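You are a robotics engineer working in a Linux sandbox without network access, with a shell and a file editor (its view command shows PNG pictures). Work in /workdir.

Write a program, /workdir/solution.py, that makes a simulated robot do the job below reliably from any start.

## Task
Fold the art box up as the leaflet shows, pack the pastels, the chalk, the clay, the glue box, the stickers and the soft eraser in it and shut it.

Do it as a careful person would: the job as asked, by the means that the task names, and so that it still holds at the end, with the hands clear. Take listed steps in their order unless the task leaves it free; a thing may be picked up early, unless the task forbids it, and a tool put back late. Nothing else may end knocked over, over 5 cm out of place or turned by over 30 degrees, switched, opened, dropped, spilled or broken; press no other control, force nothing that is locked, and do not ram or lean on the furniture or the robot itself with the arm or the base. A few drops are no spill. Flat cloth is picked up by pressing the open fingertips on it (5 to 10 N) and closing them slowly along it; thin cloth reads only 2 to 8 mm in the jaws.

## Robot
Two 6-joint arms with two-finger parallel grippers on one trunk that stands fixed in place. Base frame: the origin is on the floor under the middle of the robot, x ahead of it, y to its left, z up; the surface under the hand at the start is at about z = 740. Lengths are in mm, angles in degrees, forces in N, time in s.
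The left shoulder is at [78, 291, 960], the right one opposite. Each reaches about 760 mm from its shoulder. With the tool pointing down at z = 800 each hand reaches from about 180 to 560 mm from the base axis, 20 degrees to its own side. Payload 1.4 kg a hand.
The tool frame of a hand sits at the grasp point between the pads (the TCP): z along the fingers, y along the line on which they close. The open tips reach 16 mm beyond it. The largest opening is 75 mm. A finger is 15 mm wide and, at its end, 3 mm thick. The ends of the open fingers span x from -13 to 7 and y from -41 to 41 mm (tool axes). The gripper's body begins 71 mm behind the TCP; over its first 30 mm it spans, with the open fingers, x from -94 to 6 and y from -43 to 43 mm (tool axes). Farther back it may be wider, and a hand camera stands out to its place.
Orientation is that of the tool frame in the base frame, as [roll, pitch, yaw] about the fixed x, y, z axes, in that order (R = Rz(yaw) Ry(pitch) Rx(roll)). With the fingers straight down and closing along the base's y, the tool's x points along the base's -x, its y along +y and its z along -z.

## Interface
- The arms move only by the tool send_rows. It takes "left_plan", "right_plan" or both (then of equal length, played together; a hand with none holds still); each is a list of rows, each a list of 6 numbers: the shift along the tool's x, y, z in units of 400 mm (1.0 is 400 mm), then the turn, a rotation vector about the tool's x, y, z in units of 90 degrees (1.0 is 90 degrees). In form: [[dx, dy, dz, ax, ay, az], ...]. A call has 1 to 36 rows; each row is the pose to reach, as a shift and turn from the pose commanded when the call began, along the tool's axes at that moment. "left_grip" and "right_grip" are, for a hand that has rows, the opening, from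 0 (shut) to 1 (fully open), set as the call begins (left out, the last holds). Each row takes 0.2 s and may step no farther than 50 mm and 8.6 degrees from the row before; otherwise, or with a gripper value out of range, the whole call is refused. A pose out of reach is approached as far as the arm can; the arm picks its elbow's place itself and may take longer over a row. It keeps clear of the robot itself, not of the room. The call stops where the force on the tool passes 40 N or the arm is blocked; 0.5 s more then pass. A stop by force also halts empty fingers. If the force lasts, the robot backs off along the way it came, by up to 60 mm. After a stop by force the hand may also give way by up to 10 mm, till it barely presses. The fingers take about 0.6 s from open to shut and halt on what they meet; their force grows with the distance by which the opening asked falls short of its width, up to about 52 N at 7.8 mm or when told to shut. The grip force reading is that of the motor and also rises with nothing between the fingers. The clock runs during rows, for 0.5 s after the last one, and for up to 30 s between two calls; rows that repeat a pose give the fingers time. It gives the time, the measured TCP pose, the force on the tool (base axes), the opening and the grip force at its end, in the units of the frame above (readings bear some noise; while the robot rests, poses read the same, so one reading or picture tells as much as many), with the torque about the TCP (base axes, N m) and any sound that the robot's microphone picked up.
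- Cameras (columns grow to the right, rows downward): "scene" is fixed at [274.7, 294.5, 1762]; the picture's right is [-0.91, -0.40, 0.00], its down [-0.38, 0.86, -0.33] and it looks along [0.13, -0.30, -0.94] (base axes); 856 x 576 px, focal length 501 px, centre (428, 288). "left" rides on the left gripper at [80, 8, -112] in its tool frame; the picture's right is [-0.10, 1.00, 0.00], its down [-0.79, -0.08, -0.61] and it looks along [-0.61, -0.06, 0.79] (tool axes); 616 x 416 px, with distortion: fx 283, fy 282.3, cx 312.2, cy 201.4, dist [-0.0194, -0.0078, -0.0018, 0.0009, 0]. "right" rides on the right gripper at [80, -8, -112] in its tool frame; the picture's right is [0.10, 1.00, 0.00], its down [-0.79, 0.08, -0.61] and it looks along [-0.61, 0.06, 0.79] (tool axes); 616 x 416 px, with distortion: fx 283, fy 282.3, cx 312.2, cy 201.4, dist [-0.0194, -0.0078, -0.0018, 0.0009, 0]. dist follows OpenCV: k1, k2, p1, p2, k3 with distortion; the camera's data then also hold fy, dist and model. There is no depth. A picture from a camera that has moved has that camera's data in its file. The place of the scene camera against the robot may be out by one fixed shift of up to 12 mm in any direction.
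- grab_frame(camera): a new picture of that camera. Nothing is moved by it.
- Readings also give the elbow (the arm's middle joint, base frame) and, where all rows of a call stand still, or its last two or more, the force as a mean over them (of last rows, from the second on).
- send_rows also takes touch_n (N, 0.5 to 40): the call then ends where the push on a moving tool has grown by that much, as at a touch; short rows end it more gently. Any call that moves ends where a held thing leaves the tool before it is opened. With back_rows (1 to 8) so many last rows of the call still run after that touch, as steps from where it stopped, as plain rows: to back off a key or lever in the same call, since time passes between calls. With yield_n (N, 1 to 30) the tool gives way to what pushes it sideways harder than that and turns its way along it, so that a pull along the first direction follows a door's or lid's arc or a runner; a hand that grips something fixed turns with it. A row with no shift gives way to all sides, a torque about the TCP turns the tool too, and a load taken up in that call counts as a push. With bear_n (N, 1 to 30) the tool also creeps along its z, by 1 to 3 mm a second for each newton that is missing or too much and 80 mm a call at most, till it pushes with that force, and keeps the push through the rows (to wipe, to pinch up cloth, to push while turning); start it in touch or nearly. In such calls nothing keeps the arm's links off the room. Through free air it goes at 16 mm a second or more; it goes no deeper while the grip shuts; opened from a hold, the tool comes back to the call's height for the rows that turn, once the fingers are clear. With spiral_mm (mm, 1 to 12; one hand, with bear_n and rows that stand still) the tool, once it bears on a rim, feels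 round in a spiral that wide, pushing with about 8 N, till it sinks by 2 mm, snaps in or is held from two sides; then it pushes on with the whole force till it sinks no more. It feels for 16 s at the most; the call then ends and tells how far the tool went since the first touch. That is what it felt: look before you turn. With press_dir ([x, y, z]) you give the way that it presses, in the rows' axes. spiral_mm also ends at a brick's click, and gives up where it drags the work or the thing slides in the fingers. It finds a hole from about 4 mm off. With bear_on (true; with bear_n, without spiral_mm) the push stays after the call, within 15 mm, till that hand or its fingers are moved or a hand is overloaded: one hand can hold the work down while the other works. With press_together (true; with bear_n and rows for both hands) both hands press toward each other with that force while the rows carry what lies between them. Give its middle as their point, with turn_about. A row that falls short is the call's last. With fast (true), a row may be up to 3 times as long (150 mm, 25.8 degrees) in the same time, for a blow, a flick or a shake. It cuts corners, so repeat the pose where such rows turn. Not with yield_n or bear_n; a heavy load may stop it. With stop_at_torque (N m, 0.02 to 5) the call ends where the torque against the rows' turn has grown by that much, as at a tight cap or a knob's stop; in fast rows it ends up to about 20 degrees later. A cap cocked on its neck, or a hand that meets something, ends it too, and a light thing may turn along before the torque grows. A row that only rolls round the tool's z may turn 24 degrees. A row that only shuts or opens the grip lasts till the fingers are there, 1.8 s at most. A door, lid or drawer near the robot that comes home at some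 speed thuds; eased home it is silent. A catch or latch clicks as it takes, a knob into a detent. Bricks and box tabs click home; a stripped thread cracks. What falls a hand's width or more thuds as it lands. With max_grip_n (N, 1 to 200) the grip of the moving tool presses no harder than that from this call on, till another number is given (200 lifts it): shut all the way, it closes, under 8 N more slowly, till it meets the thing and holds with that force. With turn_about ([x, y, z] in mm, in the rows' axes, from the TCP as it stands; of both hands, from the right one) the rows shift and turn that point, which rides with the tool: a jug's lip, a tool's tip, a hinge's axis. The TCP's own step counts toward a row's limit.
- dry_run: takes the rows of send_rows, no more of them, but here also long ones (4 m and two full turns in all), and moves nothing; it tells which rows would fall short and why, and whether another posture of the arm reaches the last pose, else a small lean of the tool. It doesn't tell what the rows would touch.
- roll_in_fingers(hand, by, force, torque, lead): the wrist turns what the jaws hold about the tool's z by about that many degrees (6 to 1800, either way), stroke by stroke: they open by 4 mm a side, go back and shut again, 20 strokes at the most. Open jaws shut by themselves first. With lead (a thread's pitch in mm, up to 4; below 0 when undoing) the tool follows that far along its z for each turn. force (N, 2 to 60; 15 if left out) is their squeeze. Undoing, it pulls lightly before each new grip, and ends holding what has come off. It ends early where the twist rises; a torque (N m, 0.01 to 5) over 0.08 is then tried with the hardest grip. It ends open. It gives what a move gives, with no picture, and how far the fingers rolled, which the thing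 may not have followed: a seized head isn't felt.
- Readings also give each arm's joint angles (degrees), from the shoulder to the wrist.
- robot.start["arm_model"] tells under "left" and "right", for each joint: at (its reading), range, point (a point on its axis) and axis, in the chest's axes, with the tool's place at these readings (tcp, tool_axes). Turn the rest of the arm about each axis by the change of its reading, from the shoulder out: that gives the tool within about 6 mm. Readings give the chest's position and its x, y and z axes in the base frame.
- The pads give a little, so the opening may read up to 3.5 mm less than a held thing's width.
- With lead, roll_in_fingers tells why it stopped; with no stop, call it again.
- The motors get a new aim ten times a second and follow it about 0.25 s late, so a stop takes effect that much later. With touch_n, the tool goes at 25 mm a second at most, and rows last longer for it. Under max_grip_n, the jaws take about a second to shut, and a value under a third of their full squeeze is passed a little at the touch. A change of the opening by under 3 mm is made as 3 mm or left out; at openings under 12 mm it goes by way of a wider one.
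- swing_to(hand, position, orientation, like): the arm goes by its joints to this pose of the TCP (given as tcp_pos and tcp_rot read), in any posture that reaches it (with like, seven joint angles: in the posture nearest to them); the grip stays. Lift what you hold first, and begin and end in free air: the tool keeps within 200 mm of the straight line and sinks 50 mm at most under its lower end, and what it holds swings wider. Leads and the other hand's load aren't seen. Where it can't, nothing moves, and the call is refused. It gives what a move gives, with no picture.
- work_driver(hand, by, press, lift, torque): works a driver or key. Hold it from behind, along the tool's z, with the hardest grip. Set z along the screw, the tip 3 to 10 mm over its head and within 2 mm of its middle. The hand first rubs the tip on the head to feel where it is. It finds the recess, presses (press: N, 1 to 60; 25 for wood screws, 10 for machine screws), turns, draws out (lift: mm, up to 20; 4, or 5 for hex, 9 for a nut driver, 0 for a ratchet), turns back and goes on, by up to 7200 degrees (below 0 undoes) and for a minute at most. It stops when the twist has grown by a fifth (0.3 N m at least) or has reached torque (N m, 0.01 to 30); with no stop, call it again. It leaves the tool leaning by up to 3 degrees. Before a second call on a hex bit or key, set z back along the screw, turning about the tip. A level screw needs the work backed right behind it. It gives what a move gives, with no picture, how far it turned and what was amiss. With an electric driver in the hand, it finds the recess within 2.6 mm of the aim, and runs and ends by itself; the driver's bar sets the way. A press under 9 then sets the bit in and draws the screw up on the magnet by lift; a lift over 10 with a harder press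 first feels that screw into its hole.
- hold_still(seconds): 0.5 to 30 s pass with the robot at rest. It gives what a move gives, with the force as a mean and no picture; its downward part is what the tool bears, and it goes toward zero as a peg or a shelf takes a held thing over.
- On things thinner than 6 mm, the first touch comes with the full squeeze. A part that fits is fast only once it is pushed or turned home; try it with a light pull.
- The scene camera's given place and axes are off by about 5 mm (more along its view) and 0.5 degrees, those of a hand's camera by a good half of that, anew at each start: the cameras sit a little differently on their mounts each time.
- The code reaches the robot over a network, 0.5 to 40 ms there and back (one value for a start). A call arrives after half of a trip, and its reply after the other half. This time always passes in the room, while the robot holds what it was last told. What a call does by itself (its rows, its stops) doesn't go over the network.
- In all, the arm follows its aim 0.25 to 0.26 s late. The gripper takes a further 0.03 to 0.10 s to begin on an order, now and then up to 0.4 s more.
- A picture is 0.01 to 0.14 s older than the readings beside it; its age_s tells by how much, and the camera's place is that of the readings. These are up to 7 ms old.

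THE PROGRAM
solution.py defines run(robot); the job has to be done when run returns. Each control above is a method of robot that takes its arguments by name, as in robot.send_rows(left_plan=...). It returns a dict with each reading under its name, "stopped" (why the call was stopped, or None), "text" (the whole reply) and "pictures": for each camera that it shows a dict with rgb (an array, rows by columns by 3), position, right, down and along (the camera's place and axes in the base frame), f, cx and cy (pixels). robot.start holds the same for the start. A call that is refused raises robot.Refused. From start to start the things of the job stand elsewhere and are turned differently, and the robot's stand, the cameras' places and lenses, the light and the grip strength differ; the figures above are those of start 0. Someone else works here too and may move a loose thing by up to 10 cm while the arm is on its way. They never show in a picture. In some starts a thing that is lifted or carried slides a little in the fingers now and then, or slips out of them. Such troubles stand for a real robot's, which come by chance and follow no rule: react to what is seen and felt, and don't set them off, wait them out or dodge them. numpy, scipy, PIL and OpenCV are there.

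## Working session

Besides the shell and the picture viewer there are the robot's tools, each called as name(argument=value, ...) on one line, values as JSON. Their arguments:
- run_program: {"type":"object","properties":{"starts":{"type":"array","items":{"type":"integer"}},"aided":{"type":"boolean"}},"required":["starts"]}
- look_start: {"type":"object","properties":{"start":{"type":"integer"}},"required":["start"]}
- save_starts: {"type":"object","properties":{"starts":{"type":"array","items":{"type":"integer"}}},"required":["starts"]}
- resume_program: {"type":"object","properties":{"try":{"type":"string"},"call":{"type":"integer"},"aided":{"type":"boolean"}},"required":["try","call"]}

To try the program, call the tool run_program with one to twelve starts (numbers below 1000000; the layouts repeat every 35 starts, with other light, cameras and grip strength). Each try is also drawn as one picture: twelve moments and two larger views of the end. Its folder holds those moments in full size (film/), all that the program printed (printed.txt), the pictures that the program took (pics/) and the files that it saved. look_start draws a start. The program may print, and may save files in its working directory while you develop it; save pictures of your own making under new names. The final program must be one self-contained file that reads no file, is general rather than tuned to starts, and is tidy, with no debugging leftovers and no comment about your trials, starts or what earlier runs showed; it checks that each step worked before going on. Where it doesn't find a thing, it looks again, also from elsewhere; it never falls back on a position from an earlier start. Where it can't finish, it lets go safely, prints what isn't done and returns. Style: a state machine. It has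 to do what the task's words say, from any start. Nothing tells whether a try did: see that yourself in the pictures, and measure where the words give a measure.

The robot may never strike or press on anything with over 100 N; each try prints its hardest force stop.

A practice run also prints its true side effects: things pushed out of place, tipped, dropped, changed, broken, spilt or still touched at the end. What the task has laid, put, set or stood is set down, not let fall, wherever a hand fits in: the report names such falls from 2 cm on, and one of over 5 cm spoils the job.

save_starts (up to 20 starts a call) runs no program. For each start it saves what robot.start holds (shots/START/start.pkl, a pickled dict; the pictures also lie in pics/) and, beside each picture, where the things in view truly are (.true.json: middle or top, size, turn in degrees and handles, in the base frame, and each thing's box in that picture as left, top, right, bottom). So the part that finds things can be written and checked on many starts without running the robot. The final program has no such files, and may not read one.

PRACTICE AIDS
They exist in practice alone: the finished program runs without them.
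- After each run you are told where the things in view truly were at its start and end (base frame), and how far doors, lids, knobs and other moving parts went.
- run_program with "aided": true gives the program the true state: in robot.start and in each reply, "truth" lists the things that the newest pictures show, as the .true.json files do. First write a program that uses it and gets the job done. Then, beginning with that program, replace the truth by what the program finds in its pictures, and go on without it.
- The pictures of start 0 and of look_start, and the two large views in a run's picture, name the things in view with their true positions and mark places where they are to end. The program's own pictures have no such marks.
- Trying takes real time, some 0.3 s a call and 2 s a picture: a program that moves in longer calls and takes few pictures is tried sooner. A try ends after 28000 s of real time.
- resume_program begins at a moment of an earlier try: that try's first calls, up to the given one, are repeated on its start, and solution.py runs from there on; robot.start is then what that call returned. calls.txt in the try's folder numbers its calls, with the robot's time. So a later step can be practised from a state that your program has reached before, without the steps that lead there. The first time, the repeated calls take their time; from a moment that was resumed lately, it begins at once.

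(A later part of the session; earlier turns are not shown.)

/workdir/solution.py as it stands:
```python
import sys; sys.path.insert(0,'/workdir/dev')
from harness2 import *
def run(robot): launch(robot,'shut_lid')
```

```bash
cd /workdir; cat src/a_math.py src/b_arm.py src/c_box.py
```

```text
"""Folds the art box from its flat blank, packs six things in it and shuts it.

Lengths are in mm, angles in degrees and forces in N. A pose is a 4 x 4 matrix.
"""
import itertools
import math
from collections import namedtuple

import cv2
import numpy as np
from scipy import ndimage, optimize
from scipy.spatial.transform import Rotation

# ---------------------------------------------------------------- geometry

DOWN = np.array([0.0, 0.0, -1.0])


def sin(angle):
    return np.sin(np.radians(angle))


def cos(angle):
    return np.cos(np.radians(angle))


def unit(v):
    v = np.asarray(v, float)
    return v / np.linalg.norm(v, axis=-1, keepdims=True)


def rotv(v):
    """The rotation matrix of a rotation vector in radians."""
    return cv2.Rodrigues(np.asarray(v, float))[0]


def logr(R):
    return Rotation.from_matrix(R).as_rotvec()


def Rx(angle):
    return rotv([math.radians(angle), 0, 0])


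def Ry(angle):
    return rotv([0, math.radians(angle), 0])


def Rz(angle):
    return rotv([0, 0, math.radians(angle)])


def pose(p=(0, 0, 0), R=np.eye(3)):
    T = np.eye(4)
    T[:3, :3], T[:3, 3] = R, p
    return T


def inv(T):
    return pose(-T[:3, :3].T @ T[:3, 3], T[:3, :3].T)


def app(T, points):
    return np.asarray(points, float) @ T[:3, :3].T + T[:3, 3]


def up(T, height):
    return pose([0, 0, height]) @ T


def about(point, R):
    """The motion that turns by R about a point."""
    return pose(point, R) @ pose(-np.asarray(point, float))


def aim(z, x):
    """The orientation with this z axis and its x axis as near as can be to x."""
    z = unit(z)
    x = unit(np.asarray(x, float) - z * np.dot(x, z))
    return np.c_[x, np.cross(z, x), z]


def blend(A, B, part):
    return pose(A[:3, 3] + part * (B[:3, 3] - A[:3, 3]), A[:3, :3] @ rotv(part * logr(A[:3, :3].T @ B[:3, :3])))


def gap(A, B):
    """The distance and the angle between two poses."""
    trace = np.trace(A[:3, :3].T @ B[:3, :3])
    return np.array([np.linalg.norm(A[:3, 3] - B[:3, 3]), math.degrees(math.acos(np.clip((trace - 1) / 2, -1, 1)))])


def yaw_of(T):
    return math.degrees(math.atan2(T[1, 0], T[0, 0]))


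def wrap(angle, period=360):
    return (angle + period / 2) % period - period / 2


def outside(outline, points):
    """How far each point lies outside a convex outline; below 0 inside it."""
    sides = np.roll(outline, -1, 0) - outline
    rel = points[..., None, :2] - outline
    turns = sides[:, 0] * rel[..., 1] - sides[:, 1] * rel[..., 0]
    inside = (turns >= 0).all(-1) | (turns <= 0).all(-1)
    along = np.clip((rel * sides).sum(-1) / (sides * sides).sum(1), 0, 1)
    nearest = np.linalg.norm(rel - along[..., None] * sides, axis=-1).min(-1)
    return np.where(inside, -nearest, nearest)


def rectangle(length, width):
    return np.array([(-1, -1), (1, -1), (1, 1), (-1, 1)]) * [length / 2, width / 2]


# ---------------------------------------------------------------- the arms

JOINTS = [0, 1, 3, 4, 5, 6]  # where the six joints stand among the seven readings
LIMITS = np.array([[-148, 173], [-88, 118], [2, 175], [-88, 88], [2, 178], [-118, 118.0]])
STIFFNESS = np.array([80, 80, 80, 10, 10, 10.0])  # N m per radian
SHOULDER, UPPER_ARM, FOREARM, WRIST_LINK, FOREARM_BEND = 20.0, 264.0, 252.2, 74.1, 13.76
WRIST = np.array([-44.1, 0, -166.2])  # the wrist's centre in the tool frame
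TIP = np.array([0, 0, 14.0])  # the fingertips in the tool frame
TRUNK = np.array([[-110, -455, 825.0], [155, 455, 890.0]])  # the slab that carries both arms
FINGER_BALLS = 28


def tip_at(point, R, offset=TIP):
    """The tool pose that puts a point of the tool at a point in the room."""
    return pose(np.asarray(point, float) - R @ np.asarray(offset, float), R)


class Kinematics:
    """One arm in closed form. Every method also takes stacks of postures or poses."""

    def __init__(self, side):
        self.sign = 1 if side == 'right' else -1
        self.base = np.array([60, -300.0 * self.sign, 960])

    def chain(self, q):
        """The tool's pose, a point on each joint's axis and the axes."""
        q1, q2, q3, q4, q5, q6 = np.moveaxis(np.asarray(q, float)[..., None], -2, 0)
        upward = np.zeros_like(q1) + [0, 0, 1.0]
        out = cos(q1) * [1, 0, 0] + self.sign * sin(q1) * [0, 1, 0]
        across = np.cross(upward, out)

        def way(pitch):
            return out * sin(pitch) + upward * cos(pitch)

        shoulder = self.base + SHOULDER * out
        elbow = shoulder + UPPER_ARM * way(q2)
        forearm = elbow + FOREARM * way(q2 + q3 - FOREARM_BEND)
        link, swivel = way(q2 + q3 + q4), way(q2 + q3 + q4 + 90)
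        wrist = forearm + WRIST_LINK * link
        z = link * sin(q5) + self.sign * across * cos(q5)
        x = swivel * cos(q6) + self.sign * np.cross(z, swivel) * sin(q6)
        T = np.zeros(z.shape[:-1] + (4, 4))
        T[..., :3, :3] = np.stack([x, np.cross(z, x), z], -1)
        T[..., :3, 3] = wrist - T[..., :3, :3] @ WRIST
        T[..., 3, 3] = 1
        points = np.stack([self.base + 0 * out, shoulder, elbow, forearm, wrist, wrist], -2)
        axes = np.stack([self.sign * upward, across, across, across, self.sign * swivel, self.sign * z], -2)
        return T, points, axes

    def forward(self, q):
        return self.chain(q)[0]

    def inverse(self, T):
        """The joint angles for a tool pose and their least distance from a limit; below 0 it is out of reach."""
        T = np.asarray(T)
        wx, wy, wz = np.moveaxis(T[..., :3, :3] @ WRIST + T[..., :3, 3] - self.base, -1, 0)
        bearing = np.arctan2(wy, wx)
        c, s = np.cos(bearing), np.sin(bearing)
        (x0, x1, x2), (z0, z1, z2) = [(c * T[..., 0, k] + s * T[..., 1, k], c * T[..., 1, k] - s * T[..., 0, k],
                                       T[..., 2, k]) for k in (0, 2)]
        pitch = np.arctan2(z0, z2) % (2 * np.pi)
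        cp, sp = np.cos(pitch), np.sin(pitch)
        reach, height = np.hypot(wx, wy) - SHOULDER - WRIST_LINK * sp, wz - WRIST_LINK * cp
        span = np.hypot(reach, height)
        bend = np.arccos(np.clip((span ** 2 - UPPER_ARM ** 2 - FOREARM ** 2) / (2 * UPPER_ARM * FOREARM), -1, 1))
        q2 = np.arctan2(reach, height) - np.arctan2(FOREARM * np.sin(bend), UPPER_ARM + FOREARM * np.cos(bend))
        q3 = bend + math.radians(FOREARM_BEND)
        q5 = np.arccos(np.clip(self.sign * z1, -1, 1))
        q6 = np.arctan2(self.sign * (x1 * (z2 * cp + z0 * sp) - z1 * (x0 * sp + x2 * cp)), x0 * cp - x2 * sp)
        q = np.degrees(np.stack([self.sign * bearing, q2, q3, pitch - q2 - q3, q5, q6], -1))
        slack = np.minimum(q - LIMITS[:, 0], LIMITS[:, 1] - q).min(-1)
        return q, np.minimum(slack, (UPPER_ARM + FOREARM - 4 - span) / 2)

    def hand(self, opening):
        """Balls (x, y, z, radius) that fill the hand, in the tool frame; the fingers come first."""
        layers = ((10, (-5, 3), 3), (0, (-13, 1), 4.5), (-15, (-24, -12, 0), 6.5),
                  (-32, (-36, -19, -3), 10), (-50, (-50, -29, -8), 14), (-61, (-80,), 11))
        balls = [(x, side * (opening / 2 + r), z, r) for side in (-1, 1) for z, xs, r in layers for x in xs]
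        balls += [(x, y, -84, 20) for x in (-76, -44, -12) for y in (-26, 0, 26)]
        balls += [(-44, 0, z, 36) for z in (-125, -160, -185)]
        balls += [(x, -self.sign * y, z, r) for x, y, z, r in ((80, 8, -112, 19), (45, 5, -118, 9), (15, 2, -124, 9))]
        return np.array(balls, float)

    def balls(self, q, opening):
        """The centres of the balls that fill the hand and the arm, and their radii."""
        T, points, axes = self.chain(q)
        hand = self.hand(opening)
        _, _, elbow, forearm, wrist, _ = np.moveaxis(points, -2, 0)
        shoulder, back = points[..., 1, :], -self.sign * axes[..., 4, :]
        over = unit(np.cross(forearm - elbow, axes[..., 2, :]))
        links = [(forearm + (elbow - forearm) * part + over * rise, r) for part, rise, r in
                 ((0, 0, 42), (0.2, 12, 36), (0.4, 24, 36), (0.6, 36, 38), (0.8, 48, 42), (1, 20, 55))]
        links += [(wrist + back * 55, 38), (forearm + back * 45, 34)]
        links += [(elbow + (shoulder - elbow) * part, 42) for part in (0.3, 0.6)]
        centres = hand[:, :3] @ np.swapaxes(T[..., :3, :3], -1, -2) + T[..., None, :3, 3]
        centres = np.concatenate([centres, np.stack([p for p, _ in links], -2)], -2)
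        return centres, np.r_[hand[:, 3], [r for _, r in links]]


# ---------------------------------------------------------------- the box

TABLE, CARD = 740.0, 2.8
Panel = namedtuple('Panel', 'parent hinge heading outline')


def strip(length, width, end_width=None):
    end_width = end_width or width
    return np.array([(0, -width / 2), (length, -end_width / 2), (length, end_width / 2), (0, width / 2)])


def flipped(outline):
    return outline[::-1] * [1, -1]


EAR = np.array([(0, -23.2), (59.9, -23.2), (59.9, 14.5), (39.9, 24.5), (0, 24.5)])
WING = np.array([(0, -75.5), (12.9, -71.8), (27.9, -56.4), (44.6, -26.8), (44.6, 57.8), (0, 75.3)])

# The box's frame lies in the middle of its floor, x across the box and y toward the lid. A panel's frame lies in
# the middle of its crease, u away from the crease, v along it and n toward the inside. Hinge and heading place the
# crease on the parent. The near side is the one toward the robot.
PANELS = {
    'floor': Panel(None, (0, 0), 0, rectangle(203, 173.2)),
    'far': Panel('floor', (101.5, 0), 0, strip(52.8, 166.4)),
    'near': Panel('floor', (-101.5, 0), 180, strip(52.8, 166.4)),
    'far_front_ear': Panel('far', (26.4, -83.2), -90, EAR),
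    'far_back_ear': Panel('far', (26.4, 83.2), 90, flipped(EAR)),
    'near_front_ear': Panel('near', (26.4, 83.2), 90, flipped(EAR)),
    'near_back_ear': Panel('near', (26.4, -83.2), -90, EAR),
    'front': Panel('floor', (0, -86.6), -90, strip(53.1, 203)),
    'top': Panel('front', (53.1, 0), 0, strip(6.8, 198)),
    'inner': Panel('top', (6.8, 0), 0, strip(50.1, 197.2, 191.4)),
    'back': Panel('floor', (0, 86.6), 90, strip(53.1, 203)),
    'lid': Panel('back', (53.1, 0), 0, strip(163.1, 194.2)),
    'flap': Panel('lid', (163.1, 0), 0, strip(45, 184.4, 160.6)),
    'far_wing': Panel('lid', (81.5, -97.1), -90, WING),
    'near_wing': Panel('lid', (81.5, 97.1), 90, flipped(WING)),
}


class Box:
    """Where the box's floor is and how far each crease is folded."""

    def __init__(self, floor, angles=()):
        self.floor = floor
        self.angles = {**dict.fromkeys(list(PANELS)[1:], 0.0), **dict(angles)}
        self.frames = {'floor': floor}

    def but(self, floor=None, **angles):
        return Box(self.floor if floor is None else floor, {**self.angles, **angles})

    def __getitem__(self, name):
        """The pose of a panel."""
        if name not in self.frames:
            panel = PANELS[name]
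            self.frames[name] = self[panel.parent] @ pose([*panel.hinge, 0], Rz(panel.heading) @ Ry(-self.angles[name]))
        return self.frames[name]

    def corners(self, name):
        outline = PANELS[name].outline
        return app(self[name], np.c_[outline, np.zeros(len(outline))])

    def room(self, centres, radii, skip=()):
        """The distance of each ball from the nearest panel, as far as it is under 40 mm."""
        room = np.full(centres.shape[:-1], 40.0)
        radii = np.broadcast_to(radii, room.shape)
        for name, panel in PANELS.items():
            if name not in skip:
                local = app(inv(self[name]), centres)
                low, high = panel.outline.min(0), panel.outline.max(0)
                near = np.linalg.norm(local - np.clip(local, [*low, 0], [*high, 0]), axis=-1) - radii < 40
                local = local[near]
                distance = np.hypot(np.maximum(outside(panel.outline, local), 0), local[:, 2])
                room[near] = np.minimum(room[near], distance - radii[near] - CARD / 2)
        return room


def on_table(x, y, yaw):
    """The pose of the box's floor lying on the table."""
    return pose([x, y, TABLE + CARD / 2], Rz(yaw))


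def pinch(u, v, slant, camera):
    """A grip in a panel's frame: the fingertips at (u, v), the hand leaning from u toward v by slant.

    The hand's camera is on the side of v with camera = 1 and on the other with -1.
    """
    c, s = cos(slant), sin(slant)
    return tip_at([u, v, 0], aim([-c, -s, 0], [-s * camera, c * camera, 0]))
```

```bash
cd /workdir; cat src/f_body.py src/h_moves.py
```

```text
# ---------------------------------------------------------------- moving the arms

class Trouble(Exception):
    """A step cannot be done as things stand."""


class Step(namedtuple('Step', 'pose force point', defaults=((0, 0, 0), TIP))):
    """A pose of the tool, and the force with which a point of the tool is to push there."""

    def moved(self, T):
        return Step(T @ self.pose, T[:3, :3] @ np.asarray(self.force, float), self.point)


def steps(path, T=np.eye(4)):
    """A pose, a step or a list of them as a list of steps, moved by T."""
    path = path if isinstance(path, list) else [path]
    return [(step if isinstance(step, Step) else Step(step)).moved(T) for step in path]


class Block(namedtuple('Block', 'pose size')):
    """A solid to keep clear of."""

    def room(self, centres, radii):
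        beyond = np.abs(app(inv(self.pose), centres)) - np.asarray(self.size) / 2
        return np.linalg.norm(np.maximum(beyond, 0), axis=-1) + np.minimum(beyond.max(-1), 0) - radii


class Arm:
    """An arm's readings, and what its joints' readings and its camera's mount are off by."""

    def __init__(self, side):
        self.side, self.kin = side, Kinematics(side)
        self.offsets, self.mount = np.zeros(6), np.eye(4)
        self.command = self.goal = None
        self.load = None  # the pose in the tool frame and the size of what it carries

    def read(self, reply):
        self.q = np.array(reply[self.side + '_joint angles'], float)[JOINTS]
        turn = Rotation.from_euler('xyz', reply[self.side + '_tcp_rot'], degrees=True).as_matrix()
        self.reported = pose(reply[self.side + '_tcp_pos'], turn)
        self.force = np.array(reply.get(self.side + '_mean force', reply[self.side + '_wrist_force']), float)
        self.opening = reply[self.side + '_grip_width']
        if self.command is None:
            self.command = self.goal = self.reported

    @property
    def pose(self):
        """Where the tool really is."""
        return self.kin.forward(self.q + self.offsets) @ inv(self.kin.forward(self.q)) @ self.reported

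    def solve(self, poses):
        """The postures for these poses and how far they are from the joints' limits."""
        q, slack = self.kin.inverse(poses)
        read = q - self.offsets
        return q, np.minimum(slack, np.minimum(read - LIMITS[:, 0], LIMITS[:, 1] - read).min(-1))

    def command_for(self, step):
        """The pose to command: beyond the step's by as much as the soft joints give under its force."""
        q, slack = self.solve(step.pose)
        if slack < -2:
            raise Trouble(f'a pose is out of reach of the {self.side} arm')
        T, points, axes = self.kin.chain(q)
        torques = np.cross(axes, (app(T, step.point) - points) / 1000) @ np.asarray(step.force, float)
        return self.kin.forward(q - self.offsets + np.degrees(torques / STIFFNESS))


class Body:
    """Both arms, and what they have to keep clear of."""

    def __init__(self, robot):
        self.robot = robot
        self.left, self.right = Arm('left'), Arm('right')
        self.box, self.blocks, self.heard = None, {}, ''
        self.note(robot.start)

    def note(self, reply):
        for arm in (self.left, self.right):
            arm.read(reply)
        self.heard += ' '.join(line for line in reply.get('text', '').split('\n') if line.startswith('heard'))
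        return reply

    def other(self, arm):
        return self.right if arm is self.left else self.left

    def room(self, arm, q, opening, box=None, other=None, touching=False, skip=()):
        """The least room round the arm in each posture; with touching, the fingers may meet the box and the table."""
        centres, radii = arm.kin.balls(q, opening)
        if arm.load is not None:
            T = arm.kin.forward(q) @ arm.load.pose
            length, width, height = arm.load.size
            spots = np.array([(x * (length - height) / 2, y * (width - height) / 2, 0)
                              for x in (-1, -0.33, 0.33, 1) for y in (-1, 1)])
            held = spots @ np.swapaxes(T[..., :3, :3], -1, -2) + T[..., None, :3, 3]
            centres, radii = np.concatenate([centres, held], -2), np.r_[radii, np.full(len(spots), height * 0.6)]
        partner = self.other(arm)
        others, other_radii = partner.kin.balls(partner.q + partner.offsets if other is None else other, partner.opening)
        squares = (centres ** 2).sum(-1)[..., None] + (others ** 2).sum(-1) - 2 * centres @ others.T
        room = (np.sqrt(np.maximum(squares, 0)) - other_radii).min(-1) - radii - 8
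        room = np.minimum(room, Block(pose(TRUNK.mean(0)), TRUNK[1] - TRUNK[0]).room(centres, radii))
        for name, block in self.blocks.items():
            if name not in skip:
                room = np.minimum(room, block.room(centres, radii))
        first = FINGER_BALLS if touching else 0
        centres, radii = centres[..., first:, :], radii[first:]
        rest = centres[..., 2] - radii - TABLE
        if (box or self.box) is not None:
            rest = np.minimum(rest, (box or self.box).room(centres, radii, skip))
        return np.minimum(room.min(-1), rest.min(-1))

    def margin(self, arm, poses, opening, box=None, other=None, touching=True, skip=()):
        """For each pose the least of the joints' slack and the room round the arm; below 0 it will not do."""
        q, margin = arm.solve(np.asarray(poses))
        reached = margin > 0
        if reached.any():
            room = self.room(arm, q[reached], opening, box, other, touching, skip)
            margin[reached] = np.minimum(margin[reached], room)
        return margin

    def route(self, arm, goal, opening):
        """Postures that lead to the goal through free air, and by how much they keep clear."""
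        first = arm.kin.inverse(arm.command)[0] + arm.offsets
        last, slack = arm.solve(goal)
        if slack < -2:
            raise Trouble(f'a pose is out of reach of the {arm.side} arm')
        levers = np.array([8, 8, 6, 4, 3.5, 2.5])  # about how many mm the hand moves for a degree of each joint
        ends = self.room(arm, np.array([first, last]), opening)
        random = np.random.default_rng(0)

        def raised(q, height, back=0):
            lifted, slack = arm.solve(up(arm.kin.forward(q) @ pose([0, 0, -back]), height))
            return lifted if slack > 0 else q

        best = None
        for attempt in range(120):
            if attempt < 3:
                stops = [first, raised(first, 55 * attempt), raised(last, 55 * attempt), last]
            else:
                middle = (first + last) / 2 + random.normal([-8, -10, 0, 0, 0, 0], [18, 14, 18, 20, 20, 20])
                stops = [first, raised(first, *random.uniform(0, 80, 2)), np.clip(middle, *(LIMITS + [5, -5]).T),
                         raised(last, *random.uniform(0, 80, 2)), last]
            way = np.vstack([np.linspace(a, b, int(np.linalg.norm((a - b) * levers) / 25) + 2)[1:]
                             for a, b in zip(stops, stops[1:]) if b is last or np.abs(a - b).max() > 0.01])
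            wanted = np.minimum(ends[0] + 0.1 * np.linalg.norm((way - first) * levers, axis=1),
                                ends[1] + 0.1 * np.linalg.norm((way - last) * levers, axis=1))
            spare = (self.room(arm, way, opening) - np.minimum(wanted - 3, 20)).min()
            if best is None or spare > best[1]:
                best = way, spare
            if spare >= 0:
                break
        return best

    def travel(self, arm, goal, opening=None):
        """Goes to a pose through free air."""
        way, spare = self.route(arm, goal, max(arm.opening, opening or 0))
        if spare < -22:
            raise Trouble(f'there is no free way for the {arm.side} arm')
        arm.goal = goal
        commands = list(arm.kin.forward(way[(len(way) - 1) % 2::2] - arm.offsets))
        self.play({arm: commands}, {} if opening is None else {arm: opening}, stride=49, turn=8.4)

    def go(self, paths, openings=(), **options):
        """Moves one arm or both along straight lines through their steps."""
        paths = {arm: steps(path) for arm, path in paths.items()}
        commands = {arm: [arm.command_for(step) for step in path] for arm, path in paths.items()}
        for arm, path in paths.items():
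            arm.goal = path[-1].pose
        self.play(commands, dict(openings), **options)

    def grip(self, arm, opening, wait=3, **options):
        self.play({arm: [arm.command]}, {arm: opening}, wait=wait, **options)

    def play(self, commands, openings, stride=25, turn=8, wait=0, **options):
        """Sends the commanded poses as rows; wait rows more repeat the last."""
        rows = {arm: [arm.command] for arm in commands}
        for k in range(max(map(len, commands.values()))):
            legs = {arm: (rows[arm][-1], path[min(k, len(path) - 1)]) for arm, path in commands.items()}
            count = max(1, math.ceil(max((gap(*leg) / [stride, turn]).max() for leg in legs.values())))
            for arm, leg in legs.items():
                rows[arm] += [blend(*leg, (i + 1) / count) for i in range(count)]
        rows = {arm: path + path[-1:] * wait for arm, path in rows.items()}
        for begin in range(0, len(rows[next(iter(rows))]) - 1, 36):
            call = dict(options)
            for arm, path in rows.items():
                shifts = [inv(path[begin]) @ row for row in path[begin + 1:begin + 37]]
                call[arm.side + '_plan'] = [np.r_[T[:3, 3] / 400, logr(T[:3, :3]) / (np.pi / 2)].tolist() for T in shifts]
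                if arm in openings:
                    call[arm.side + '_grip'] = float(np.clip(openings[arm] / 75, 0, 1))
            stopped = self.note(self.robot.send_rows(**call))['stopped']
            for arm, path in rows.items():
                part = path[begin:begin + 37]
                arm.command = part[-1]
                if stopped:
                    passed = [blend(a, b, f) for a, b in zip(part, part[1:]) for f in np.linspace(0, 1, 11)]
                    arm.command = min(passed, key=lambda T: gap(T, arm.reported) @ [1, 2])
            if stopped:
                raise Trouble(f'the arm was stopped: {stopped}')


# ---------------------------------------------------------------- the hands' paths, in the box's frame

def placed(box):
    """The same box in its own frame."""
    return box.but(np.eye(4))


def press_path(x, y, lean, force):
    """The fingertips come down on the card and hold it on the table."""
    T = tip_at([x, y, CARD / 2], aim([*lean, -1], [0, 1, 0]))
    return [Step(up(T, 70)), Step(up(T, 8)), Step(T), Step(T, (0, 0, -force))]


HOOK_OPENING = 40
# lift of the card, lean, roll and heading of the hand, push along the card and across it, advance under the card
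HOOK_SIDE = ((4, 8, -4, 8, 4.5, 0.5, 0), (4, 8, 25, 8, 4.5, 0.5, 0), (7, 18, 25, -3, 4.5, 0.7, 0),
             (15, 22, 25, -3, 4, 1, 3), (22, 35, 28, 0, 2, 1.5, 10), (25, 42, 28, 0, 0, 1.5, 28))
HOOK_FRONT = ((7, 8, -4, 8, 7, 1.5, 0), (7, 8, 25, 8, 7, 1.5, 0), (11, 18, 25, -3, 7, 2, 0), (22, 25, 20, -3, 5, 3, 5),
              (40, 30, 10, 0, 2, 3, 14), (65, 20, 0, 0, 0, 3, 18), (92, 0, 0, 0, 0, 3, 20))


def hook_path(edge, reach, stages, hand):
    """One fingertip comes down beside an edge that lies on the table, bears on it, lifts it and slips under it.

    The frame edge lies on the table with x into the card, which turns about a crease that is reach away.
    """
    corner = (-7.3, hand * HOOK_OPENING / 2, TIP[2])

    def at(lift, lean, roll, heading, push, across, advance, height=0):
        R = Rz(-heading * hand) @ Ry(-lean) @ Rx(roll * hand) @ aim(DOWN, [0, -hand, 0])
        radius = reach - advance
        T = tip_at([reach - radius * cos(lift), 0, radius * sin(lift) + height], R, corner)
        return Step(T, Ry(lift) @ [push, 0, across], corner).moved(edge)

    flat = (0, 8, -4, 8)
    return [at(*flat, 0, 0, -10, 70), at(*flat, 0, 0, -8, 10), at(*flat, 0, 0, -8), at(*flat, 0, -3, -8),
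            at(*flat, 0, -3, 0), at(*flat, stages[0][4], -3, 0)] + [at(*stage) for stage in stages]


def side_hook_path(along):
    return hook_path(pose([-154.3, along, -CARD / 2]), 255.8, HOOK_SIDE, 1)


def front_hook_path():
    return hook_path(pose([0, -196.6, -CARD / 2], Rz(90)), 110, HOOK_FRONT, -1)


def side_push_paths(box, side):
    """One finger raises a side by its edge, then pushes it far over so that it springs back upright."""
    box, out = placed(box), 1 if side == 'far' else -1
    start, opening = box.angles[side], 40

    def turned(angle):
        return (box.but(**{side: angle})[side] @ pinch(0, 0, -28 * out, -out))[:3, :3]

    finger = opening / 2 * np.sign(turned(90)[0, 1] * out)

    def by_edge(angle, turn, height, clear=0, force=0):
        R, edge = turned(turn), app(box.but(**{side: angle})[side], [52.8, -20 * out, 0])
        point = (-3, finger, TIP[2] + (edge[2] + CARD / 2 - height) / R[2, 2])
        return Step(tip_at(edge + [clear * out, 0, 0], R, point), (-force * sin(turn) * out, 0, force * cos(turn)), point)

    def by_face(angle, force=0, u=42, n=-CARD / 2):
        face, point = box.but(**{side: angle})[side], (5, finger, TIP[2])
        return Step(tip_at(app(face, [u, -15 * out, n]), turned(90), point), face[:3, 2] * force, point)

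    if start < 40:
        begin = by_edge(start, 80, 6, 10)
        way = [Step(up(begin.pose, 70)), begin, by_edge(start, 80, 5, 0, 2), by_edge(35, 80, 10, 0, 6),
               by_edge(50, 80, 17, 0, 8), by_edge(70, 85, 24, 0, 7), by_edge(88, 90, 32, 0, 6), by_face(100, 6, 34),
               by_face(112, 6, 34), by_face(95, 2, 34), by_edge(75, 90, 34), by_edge(58, 90, 34, 6)]
        start = 58
    else:
        begin = by_edge(start, 90, 34, 12)
        way = [Step(up(begin.pose, 45)), begin]
    way += [by_edge(min(start, 80), 90, 36), by_edge(80, 90, 42, 0, 1.5)]
    way += [by_face(*stage) for stage in ((92, 2.5), (105, 4), (120, 5.5), (135, 6.5), (145, 11), (155, 17), (165, 21))]
    back = [by_face(*stage) for stage in ((150, 8), (135, 3), (120, 2), (105, 1), (92, 0))]
    return way, back + [by_face(84, n=-5), Step(up(by_face(84, n=-8).pose, 45))]


FRONT_GRIP = aim(DOWN, [-1, 0, 0])


def roll_paths(box):
    """The inner finger rolls the inner wall over the ears; each path comes with the opening of the jaws."""
    box = placed(box)

    def at(front, roll, lean, opening, force=0, u=40, shift=(0, 0, 0)):
        wall, point = box.but(front=front, top=roll / 2, inner=roll / 2)['inner'], (-3, opening / 2 + 1.5, TIP[2])
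        return Step(tip_at(app(wall, [u, 0, -3]) + shift, Rx(lean) @ FRONT_GRIP, point), wall[:3, 2] * force, point)

    start = box.angles['front']
    way = [at(start, 0, 30, 60, shift=(0, -32, 40)), at(start, 0, 30, 60, shift=(0, -30, -4)), at(start, 0, 30, 60)]
    way += [at(front, 0, 30, 60, force) for front, force in ((60, 1.5), (75, 2), (90, 3)) if front > start]
    way += [at(90, roll, lean, 60, 7) for roll, lean in ((15, 30), (30, 28), (45, 26), (60, 22), (75, 18), (90, 14), (105, 8))]
    return [(way, 60)] + [([at(90, roll, lean, w, 7)], w) for roll, lean, w in ((120, 0, 56), (135, -8, 50), (150, -14, 42))]


def clamp_step(lean, y=-83.2, force=5):
    """The jaws over the doubled front wall, leaning about its top."""
    point = (0, 0, TIP[2] - 38)
    return Step(tip_at([0, y, 53], Rx(lean) @ FRONT_GRIP, point), (0, 0, -force), point)


FOLD_OPENING, FOLD_ENTRY = 44, 45
FLAP_GRIPS = [pinch(32, v, slant, camera) for v, slant in ((-50, -40), (0, -20), (0, 0), (0, 20), (50, 40)) for camera in (1, -1)]


def course(box, farthest, rest, floor=None):
    """The states of the box on its way to the farthest angles, and on to those at which it is let go."""
    def toward(first, angles, part):
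        return first.but(**{name: first.angles[name] * (1 - part) + angle * part for name, angle in angles.items()})

    states = [toward(box, farthest, part) for part in np.linspace(0, 1, 13)]
    if floor is not None:
        states = [state.but(blend(box.floor, floor, min(k / 6, 1))) for k, state in enumerate(states)]
    return states + [toward(states[-1], rest, part) for part in np.linspace(0, 1, 6)[1:]]


def tilted(floor, angle):
    """The floor, turned up about its front edge."""
    return floor @ about([0, -88, -CARD / 2], Rx(angle))


Way = namedtuple('Way', 'worth states path openings')  # the box's state and the jaws' opening at each step of a path


def fold_way(panel, grip, worth, states):
    """The hand slips over a panel and follows it through the states."""
    path, clear = [box[panel] @ grip for box in states], pose([0, 0, -FOLD_ENTRY])
    return Way(worth, states[:1] + states + states[-1:], steps([path[0] @ clear] + path + [path[-1] @ clear]),
               [FOLD_OPENING] * 2 + [3] * (len(states) - 1) + [25])


SWEEP_OPENING = 62


def sweep_way(box, ear, lean, camera):
    """One finger sweeps an ear round into the box, and the jaws press it flat on its side wall."""
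    box = placed(box)
    side, end = np.sign(box[ear][:2, 3])
    R = aim([0, -sin(lean) * end, -cos(lean)], [0, camera * end, 0])
    finger = np.sign(-side * R[0, 1])
    point = (-7, finger * (SWEEP_OPENING / 2 + 5), TIP[2] - 18)
    angles = [box.angles[ear]] * 2 + list(np.linspace(box.angles[ear], 135, 9))
    states, path = [box.but(**{ear: angle}) for angle in angles + [178, 90]], []
    for state, clear in zip(states, [24, 24] + [11] * 9):
        spot = app(state[ear], [35, 0, -clear])
        push = 0.5 + max(state.angles[ear], 0) / 150 if clear < 20 else 0
        path.append(Step(tip_at([*spot[:2], 46], R, point), state[ear][:3, 2] * push, point))
    shut = tip_at([side * 100, end * 47, 28], R)
    path = [Step(up(path[0].pose, 55))] + path[1:] + [Step(shut), Step(up(shut, 60))]
    return Way(lean * camera / 30, states, path, [SWEEP_OPENING] * 11 + [5, 40])
```

```bash
cd /workdir; cat src/j_job.py; cat dev/harness2.py dev/mk2.py dev/lib.py dev/show.py
```

```text
# ---------------------------------------------------------------- the job

class Job(Body):
    first = 'hook_side'
    hold = None  # the right hand's pose in the box's frame while it holds the front wall

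    def follow(self, arm, path, opening=None, **options):
        """Moves through steps that are given in the box's frame."""
        self.go({arm: steps(path, self.box.floor)}, {} if opening is None else {arm: opening}, **options)

    def approach(self, arm, path, opening):
        self.travel(arm, self.box.floor @ steps(path)[0].pose, opening)

    def hold_down(self, path, opening):
        self.approach(self.left, path, opening)
        self.follow(self.left, path[1], wait=1)
        self.follow(self.left, path[2:], stride=5, wait=1)

    def lift_off(self, arm, height=60, opening=None):
        self.go({arm: [up(arm.pose, 5), up(arm.pose, height)]}, {} if opening is None else {arm: opening})

    def hook(self, path):
        self.approach(self.right, path, HOOK_OPENING)
        self.follow(self.right, path[1], wait=1)
        self.follow(self.right, path[2:4], stride=5, wait=1)
        self.follow(self.right, path[4:6], stride=5, wait=1)
        self.follow(self.right, path[6:], stride=8, turn=5)

    def hook_side(self):
        left, right = self.left, self.right
        self.look('start')
        self.travel(right, pose([300, -300, 900], aim(DOWN, [-1, 0, 0])))
        self.hold_down(press_path(126, 65, (0.33, -0.7), 18), 0)
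        self.hook(side_hook_path(-15))
        self.go({right: right.pose @ pose([0, 18, 0])}, {right: 0}, stride=5, wait=4)
        grip = inv(self.box.floor) @ right.pose
        self.follow(right, [about([101.5, 0, 0], Ry(turn)) @ grip for turn in (7, 14, 21, 29)], wait=1)
        self.follow(right, [about([101.5, 0, 0], Ry(turn)) @ grip for turn in (21, 14, 9)])
        self.lift_off(left, 30)
        self.go({left: pose([-60, 120, 130]) @ left.pose})
        return 'carry_blank'

    def carry_blank(self):
        right, work = self.right, on_table(400, -72, -10)

        def at(floor, angle, height):
            return up(self.box.but(floor, near=angle)['near'] @ pinch(24, 15, 28, 1), height)

        self.go({right: at(self.box.floor, 75, 45)})
        self.go({right: [at(work, 90, 30), at(work, 90, -2)]}, wait=1)
        self.go({right: [at(work, angle, -3) for angle in (100, 110, 120)]}, wait=1)
        self.go({right: [at(work, angle, -1) for angle in (105, 90, 75, 64)]}, wait=1)
        self.grip(right, 30, 4)
        self.box = self.box.but(work, near=62, far=20)
        self.go({right: right.goal @ pose([0, 0, -50])})
        self.travel(right, work @ tip_at([60, -120, 120], aim([0, 0.3, -1], [0, -1, 0])))
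        self.look('carried', 'near', 'far')
        self.hold_down(press_path(0, 78, (0.2, -0.7), 20), 60)
        return 'raise_sides'

    def raise_sides(self):
        for side in ('far', 'near'):
            way, back = side_push_paths(self.box, side)
            self.approach(self.right, way, 40)
            self.follow(self.right, way[1], wait=1)
            self.follow(self.right, way[2:], stride=8, wait=2)
            self.follow(self.right, back, stride=8)
            self.box = self.box.but(**{side: 89, side + '_front_ear': -38, side + '_back_ear': -38})
            self.look('side', side, side + '_front_ear', side + '_back_ear')
        return 'front_ears'

    def places(self):
        """Where the box could be put for a fold, each place with its worth: the nearer, the better."""
        here = self.box.floor
        if self.hold is None:
            return [(0, here)]
        grid = itertools.product(range(370, 471, 25), range(-130, 71, 25), range(-30, 46, 8))
        return [(0, here)] + [(-3 - gap(here, on_table(*p)) @ [0.02, 0.1], on_table(*p)) for p in grid]

    def choose(self, arm, ways):
        """Chooses one of some ways to do a step and a place for the box, and takes the box there."""
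        holder, options = self.other(arm), []
        costs, places = map(np.array, zip(*self.places()))
        for way in ways:
            slack = arm.solve(places[:, None] @ np.array([step.pose for step in way.path]))[1].min(1)
            if self.hold is not None:
                holds = np.array([box.floor @ self.hold for box in way.states[::4]])
                slack = np.minimum(slack, holder.solve(places[:, None] @ holds)[1].min(1))
            options += [(way.worth + costs[k], slack[k], places[k], way) for k in np.flatnonzero(slack > 2)]
        best = -99, None
        for worth, margin, place, way in sorted(options, key=lambda o: -o[0] - min(o[1], 12))[:1500]:
            if worth + min(margin, 12) <= best[0]:
                break
            for box, step, opening in list(zip(way.states, way.path, way.openings))[::-1]:
                box = box.but(place @ box.floor)
                other = None if self.hold is None else holder.solve(box.floor @ self.hold)[0]
                margin = min(margin, self.margin(arm, [place @ step.pose], opening, box, other)[0])
                if margin < 2 or worth + min(margin, 12) <= best[0]:
                    break
            else:
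                best = worth + min(margin, 12), (place, way)
        if best[1] is None:
            raise Trouble(f'the {arm.side} hand cannot reach its work')
        place, way = best[1]
        self.log('plan', round(best[0]), place[:2, 3], round(yaw_of(place)), way.path[1].pose[:3, 2] * 10, way.path[1].pose[:3, 0] * 10)
        if gap(place, self.box.floor).max() > 0.1:
            self.present(place)
        return way

    def fold(self, arm, panel, grips, courses):
        """Grips a panel, takes the box through a course and on through ease(its last state), and lets go."""
        way = self.choose(arm, [fold_way(panel, grip, *course) for grip in grips for course in courses])
        grip = inv(way.states[1][panel]) @ way.path[1].pose
        course = [box.but(self.box.floor @ box.floor) for box in way.states[1:-1]]
        if gap(course[0].floor, self.box.floor)[1] > 5:
            self.go({self.right: course[0].floor @ self.hold}, turn=4, wait=1)
            self.box = self.box.but(course[0].floor)
            self.look('tilted', panel, 'back')

        def both(states):
            paths = {arm: [box[panel] @ grip for box in states]}
            return paths if self.hold is None else {**paths, self.right: [box.floor @ self.hold for box in states]}

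        entry = self.box[panel] @ grip
        self.travel(arm, entry @ pose([0, 0, -FOLD_ENTRY]), FOLD_OPENING)
        self.go({arm: entry}, wait=1)
        self.go(both(course[:1]), {arm: 0}, wait=3)
        self.rep('grip', arm)
        self.go(both(course[1:13]), wait=1)
        self.rep('bent', arm); self.snap('bent', ('left', 'right'))
        self.go(both(course[13:]), wait=1)
        self.box = course[-1]
        self.grip(arm, 25, 3)
        self.go({arm: arm.goal @ pose([0, 0, -FOLD_ENTRY])})
        self.look('folded', panel, 'back')
        return course[12].angles[panel]

    def twist_ear(self, arm, ear):
        upward = 1 if self.box[ear][2, 1] > 0 else -1
        grips = [pinch(43, 7 * upward, slant * upward, camera) for slant in (78, 90, 105) for camera in (1, -1)]
        for _ in range(3):
            box = placed(self.box)
            now = box.angles[ear]
            courses = [((end - 158) / 2 - lead / 4, course(box.but(**{ear: now + lead}), {ear: end}, {ear: end / 2 + 6}))
                       for lead in (0, 10) for end in (158, 152, 100, 85, 70) if end > now + 45]
            if self.fold(arm, ear, grips, courses) > 150:
                break

    def front_ears(self):
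        for side in ('far', 'near'):
            self.twist_ear(self.right, side + '_front_ear')
        return 'raise_front'

    def raise_front(self):
        path = front_hook_path()
        self.hook(path)
        self.follow(self.right, [pose(shift) @ path[-1].pose for shift in ([0, -25, 0], [0, -50, 40])], stride=10)
        self.box = self.box.but(front=44)
        self.look('front', 'front')
        return 'roll_front'

    def roll_front(self):
        right, paths = self.right, roll_paths(self.box)
        self.approach(right, paths[0][0], 60)
        self.follow(right, paths[0][0][1])
        self.follow(right, paths[0][0][2:], stride=10)
        for path, opening in paths[1:]:
            self.follow(right, path, opening, stride=8)
        self.heard = ''
        self.follow(right, [clamp_step(-13, -78), clamp_step(-6, -80)], 0, turn=2, wait=2)
        self.rep('shut', right); self.snap('shut', ('left',))
        for _ in range(5):
            for lean in (4, -7) if right.opening > 13 else (-14, -2):
                self.follow(right, clamp_step(lean), turn=3, wait=1)
                self.rep('rock', right); self.snap('rock', ('left',))
            if 'click' in self.heard:
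                break
        self.follow(right, clamp_step(0, force=0), turn=3)
        self.box = self.box.but(front=90, top=85, inner=95, near=90, far=90, near_front_ear=90, far_front_ear=90)
        self.grip(right, 30)
        self.follow(right, up(clamp_step(0).pose, 70))
        R = Rz(45) @ FRONT_GRIP
        self.follow(right, [tip_at([0, -82.5, 85], R), tip_at([0, -82.5, 66], R)], 0, wait=1)
        self.follow(right, Step(tip_at([0, -82.5, 55], R), (0, 0, -18)), stride=6, wait=2)
        self.rep('seat', right)
        self.lift_off(right, 30)
        self.look('rolled', 'front', 'top', 'inner')
        return 'take_tray'

    def present(self, place):
        """Slides the box to a place by its front wall, its back raised off the table."""
        lift = 12 if self.box.angles['back'] < 25 else 3
        self.travel(self.left, pose([330, 380, 960], FRONT_GRIP))
        self.go({self.right: [floor @ self.hold for floor in (tilted(self.box.floor, lift), tilted(place, lift), place)]},
                turn=5, wait=1)
        self.box = self.box.but(place)
        self.look('presented', 'back')

    def take_tray(self):
        left, right = self.left, self.right
        self.hold = tip_at([0, -83.2, 18], FRONT_GRIP)
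        self.approach(right, up(self.hold, 55), 36)
        self.follow(right, self.hold, wait=1)
        self.grip(right, 0)
        self.lift_off(left, 70)
        return 'back_ears'

    def back_ears(self):
        for side in ('near', 'far'):
            left, ear = self.left, side + '_back_ear'
            path = self.choose(left, [sweep_way(self.box, ear, lean, camera) for lean in (0, 15, 30) for camera in (1, -1)]).path
            self.approach(left, path, SWEEP_OPENING)
            self.follow(left, path[1], wait=1)
            self.follow(left, path[2:6], stride=12); self.rep('half', left); self.snap('half', ('left',))
            self.follow(left, path[6:-2], stride=12); self.rep('swept', left); self.snap('swept', ('left',))
            self.follow(left, path[-2], 0, stride=8, wait=2); self.rep('pinched', left); self.snap('pinched', ('left',))
            self.follow(left, path[-1], 40, stride=10)
            self.box = self.box.but(**{ear: 92})
            self.look('ear', ear)
        return 'raise_lid'

    def raise_lid(self):
        box = placed(self.box).but(back=0)
        courses = [(-abs(flap) / 10, course(box.but(tilted(box.floor, 14), back=-3), dict(back=92, flap=flap), dict(back=47, flap=0), box.floor)) for flap in (0, -10, 10)]
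        self.fold(self.left, 'flap', FLAP_GRIPS, courses)
        return 'fold_wings'

    def fold_wings(self):
        for side, way in (('near', -1), ('far', 1)):
            wing = side + '_wing'
            grips = [pinch(36, 48 * way, slant * way, camera) for slant in (45, 60, 80) for camera in (1, -1)]
            for _ in range(3):
                box = placed(self.box)
                courses = [(min(end - 151, 0) / 5 - abs(last - 40) / 10, course(box, {'back': last, wing: end}, {'back': 45, wing: end / 2 + 7}))
                           for last in (25, 47, 70) for end in (151, 110, 90) if end > 2 * box.angles[wing] + 10 or end > 150]
                if self.fold(self.left, wing, grips, courses) > 150:
                    break
        return 'fold_flap'

    def fold_flap(self):
        courses = [((end - 150) / 3 + last / 10, course(placed(self.box), dict(back=last, flap=end), dict(back=40, flap=end / 2 + 6)))
                   for end in (150, 140, 130, 120) for last in (10, 20, 35)]
        self.fold(self.left, 'flap', FLAP_GRIPS, courses)
        return 'shut_lid'
"""development only: truth-based look, checkpoints, snapshots"""
from lib import *
import glob,os,json,traceback
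CAL25={'left':[0.24,0.26,0.29,-0.64,1.06,-2.56],'right':[0.29,-0.18,0.8,-1.46,0.75,2.89]}
LOG=[None]
def log(*a):
    if LOG[0] is None: LOG[0]=open('log.txt','w')
    print(*a,file=LOG[0],flush=True)
NAME={'art box':'floor','art box left side':'near','art box right side':'far','art box left front ear':'near_front_ear','art box right front ear':'far_front_ear',
'art box left back ear':'near_back_ear','art box right back ear':'far_back_ear','art box front wall':'front','art box wall top':'top','art box inner wall':'inner','art box back wall':'back',
'art box lid':'lid','art box lid flap':'flap','art box left lid wing':'near_wing','art box right lid wing':'far_wing'}
SHORT={n:''.join(w[0] for w in n.split('_')) if '_' in n else n for n in PANELS}
class Count:
    def __init__(s,r,n): s.r=r; s.n=n; s.last=n; s.start=r.start; s.Refused=r.Refused
    def __getattr__(s,k):
        f=getattr(s.r,k)
        def g(**a):
            o=f(**a); s.n+=1
            if k!='grab_frame': s.last=s.n
            return o
        return g
def floor_from(T,prev):
    b=T.get('art box')
    if not b: return prev
    B=on_table(*b['centre'][:2],b['yaw']); P=[((0,0),b['centre'][:2])]
    if b['tilt']>2: return None
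    for n,t in T.items():
        k=NAME.get(n)
        if k in('near','far','front','back'): P.append((PANELS[k].hinge,t['pivot'][:2]))
        if k=='lid' and 'art box back wall' in T: P.append(((0,86.6+53.1*cos(T['art box back wall']['now'])),t['pivot'][:2]))
        if k=='flap' and 'art box back wall' in T and 'art box lid' in T:
            a=T['art box back wall']['now']; P.append(((0,86.6+53.1*cos(a)+163.1*cos(a+T['art box lid']['now'])),t['pivot'][:2]))
    if len(P)<3: return B
    a=np.array([complex(*p[0]) for p in P]); c=np.array([complex(*p[1]) for p in P]); z=np.sum((c-c.mean())*np.conj(a-a.mean())); z/=abs(z); o=c.mean()-z*a.mean()
    return on_table(o.real,o.imag,np.degrees(np.angle(z)))
class Dev:
    log=staticmethod(log); mock=False
    def note(s,r):
        super().note(r); s.t=r['time_s']
        extra=[l for l in r.get('text','').split('\n') if l and not l.startswith(('left','right','chest','time_s'))]
        if extra: log('   >>',extra)
        return r
    def go(s,paths,openings=(),**k):
        for a,p in paths.items():
            m=s.margin(a,[x.pose for x in steps(p)],dict(openings).get(a,a.opening),skip=PANELS).min()
            if m<3: log('  CLOSE',a.side,round(m),app(inv(s.box.floor)@steps(p)[-1].pose,TIP))
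        return super().go(paths,openings,**k)
    def route(s,a,g,w):
        r=super().route(a,g,w)
        if r[1]<0: log('  route',a.side,round(r[1]))
        return r
    def snap(s,tag,cams=('scene','left','right')):
        if s.mock: return {}
        seen={}; ims=[]; pics={}
        for c in cams:
            g=s.robot.grab_frame(camera=c); pics[c]=g['pictures'][c]
            for t in g.get('truth',[]): seen[t['name']]=t
        s.T.update(seen); Bt=floor_from(seen,None)
        for c,p in pics.items():
            im=p['rgb'][:,:,::-1]
            if c=='scene':
                C=(app(s.box.floor,[0,50,30])-p['position'])@np.c_[p['right'],p['down'],p['along']]; u,v=C[:2]/C[2]*p['f']+[p['cx'],p['cy']]; k=1.1*C[2]/p['f']
                im=cv2.warpAffine(im,np.array([[k,0,308-k*u],[0,k,208-k*v]]),(616,416),flags=cv2.INTER_CUBIC)
            ims.append(im)
        im=np.hstack(ims); cv2.putText(im,tag,(5,25),0,.8,(0,0,255),2); cv2.imwrite(f'snap_{s.n:02d}.png',im)
        ang={NAME[n]:t['now'] for n,t in seen.items() if 'now' in t and n in NAME}
        pickle.dump(dict(pics=pics,truth=seen,B=Bt,ang=ang,box=(s.box.floor,s.box.angles),tag=tag,arms={a.side:(a.q,a.reported,a.opening,a.offsets,a.mount) for a in (s.left,s.right)}),open(f'snap_{s.n:02d}.pkl','wb')); s.n+=1
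        b=seen.get('art box',{})
        log('SNAP',s.n-1,tag,'B',b.get('centre'),b.get('yaw'),'tilt',b.get('tilt'),' '.join(f"{SHORT[n]}={v:.0f}" for n,v in ang.items() if abs(v)>1.5 and abs(v-90)>1.2 or abs(v-s.box.angles[n])>3))
        return dict(floor=Bt,**ang)
    def look(s,tag='',*names): s.box=s.box.but(**s.snap(tag))
    def rep(s,tag,a,off=TIP):
        T=a.pose; B=s.box.floor; log(f'  {tag}: {a.side[0]} tip',app(inv(B)@T,off),'err',B[:3,:3].T@(app(T,off)-app(a.goal,off)),np.degrees(B[:3,:3].T@logr(T[:3,:3]@a.goal[:3,:3].T)),'F',B[:3,:3].T@a.force,'w',a.opening)
class DevJob(Dev,Job): pass
def launch(robot,stop=None,cls=DevJob):
    t=robot.start.get('time_s',0); ck=None; mock=type(robot).__name__=='Mock'
    if t>0:
        best=min(glob.glob('/workdir/runs/*/k2_*.pkl'),key=lambda f:(round(abs(float(f.split('_')[-1][:-4])-t),1),-os.path.getmtime(f)))
        ck=pickle.load(open(best,'rb')); log('resume',best,t)
    if ck is None:
        j=cls(Count(robot,0)); j.T={t['name']:t for t in robot.start.get('truth',[])}; j.box=Box(floor_from(j.T,None)); state=j.first
        for a in (j.left,j.right): a.offsets=np.array(CAL25[a.side])
    else:
        j=cls.__new__(cls); j.__dict__.update(ck['d']); j.robot=Count(robot,ck['n']); state=ck['state']
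    j.n=0; j.mock=mock; robot_job[0]=j
    try:
        while state and state!=stop:
            t0=time.process_time(); state=getattr(j,state)()
            if not mock: pickle.dump(dict(d={k:v for k,v in j.__dict__.items() if k!='robot'},n=j.robot.last,state=state),open(f'k2_{state}_{j.t:.2f}.pkl','wb'))
            log(f'== {state} at call {j.robot.last}, {j.t:.0f} s, cpu {time.process_time()-t0:.1f}')
    except Exception:
        log(''.join(traceback.format_exc().splitlines(True)[3:]))
        if mock: raise
robot_job=[None]
"""mk2.py [stop] [from] [run]: offline reach check, then write the dev stub"""
import sys,os,glob,pickle,traceback
stop=sys.argv[1] if len(sys.argv)>1 and sys.argv[1]!='-' else None
open('/workdir/solution.py','w').write(f"import sys; sys.path.insert(0,'/workdir/dev')\nfrom harness2 import *\ndef run(robot): launch(robot,{stop!r})\n")
from harness2 import *
import shots
class Mock:
    Refused=Exception
    def __init__(s,n): s.start=dict(shots.start(n)); s.start['truth']=list(shots.truth(n).values()); s.t=0; s.w={}
    def send_rows(s,**k):
        r=dict(stopped=None,text='heard: click')
        for n in ('left','right'):
            if n+'_grip' in k: s.w[n]=max(k[n+'_grip']*75,2)
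        s.t+=.2*len(k.get('left_plan') or k['right_plan'])+.5; r['time_s']=s.t; return r
class MockJob(DevJob):
    def note(s,r):
        if 'left_tcp_pos' in r: return super().note(r)
        for a in (s.left,s.right): a.q=a.kin.inverse(a.goal)[0]-a.offsets; a.reported=a.kin.forward(a.q); a.opening=m.w.get(a.side,a.opening)
        s.t=r['time_s']; s.heard+='click'; return r
m=Mock(25); os.makedirs('/tmp/mock',exist_ok=True); os.chdir('/tmp/mock')
if len(sys.argv)>2:
    f=max(glob.glob(f'/workdir/runs/{sys.argv[3] if len(sys.argv)>3 else ""}*/k2_{sys.argv[2]}_*.pkl'),key=os.path.getmtime); ck=pickle.load(open(f,'rb')); os.utime(f)
    print('resume',f.split('/')[3],'call',ck['n']); m.start['time_s']=ck['d']['t']
try: launch(m,stop,MockJob); print(''.join(l for l in open('log.txt') if not l.startswith('  ') or any(k in l for k in ('CLOSE','route'))),'mock ok')
except Exception: print(open('log.txt').read()[-1200:])
"""development: all source parts in one namespace"""
import glob as _g, pickle, time
for _f in sorted(_g.glob('/workdir/src/*.py')): exec(compile(open(_f).read(),_f,'exec'))
np.set_printoptions(precision=1,suppress=True,linewidth=200)
import sys,glob,cv2,numpy as np,os
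d=sorted(glob.glob('/workdir/runs/*'),key=lambda p:int(os.path.basename(p).split('_')[0]))[-1]
a=sys.argv[1:]
if a and not a[0].isdigit(): d=glob.glob('/workdir/runs/'+a[0][1:]+'*')[0]; a=a[1:]
f=sorted(glob.glob(d+'/snap_*.png'))
if a: f=[f[int(i)] for i in a]
ims=[cv2.imread(x) for x in f]
if ims:
    w=max(i.shape[1] for i in ims); per=max(1,1900//w); ims=[np.pad(i,((0,0),(0,w-i.shape[1]),(0,0))) for i in ims]
    while len(ims)%per: ims.append(ims[0]*0)
    m=np.vstack([np.hstack(ims[i:i+per]) for i in range(0,len(ims),per)]); s=min(1,1500/m.shape[1],1600/m.shape[0])
    cv2.imwrite('/tmp/a.png',cv2.resize(m,None,fx=s,fy=s,interpolation=cv2.INTER_AREA))
if not a: print(open(d+'/log.txt').read())
```

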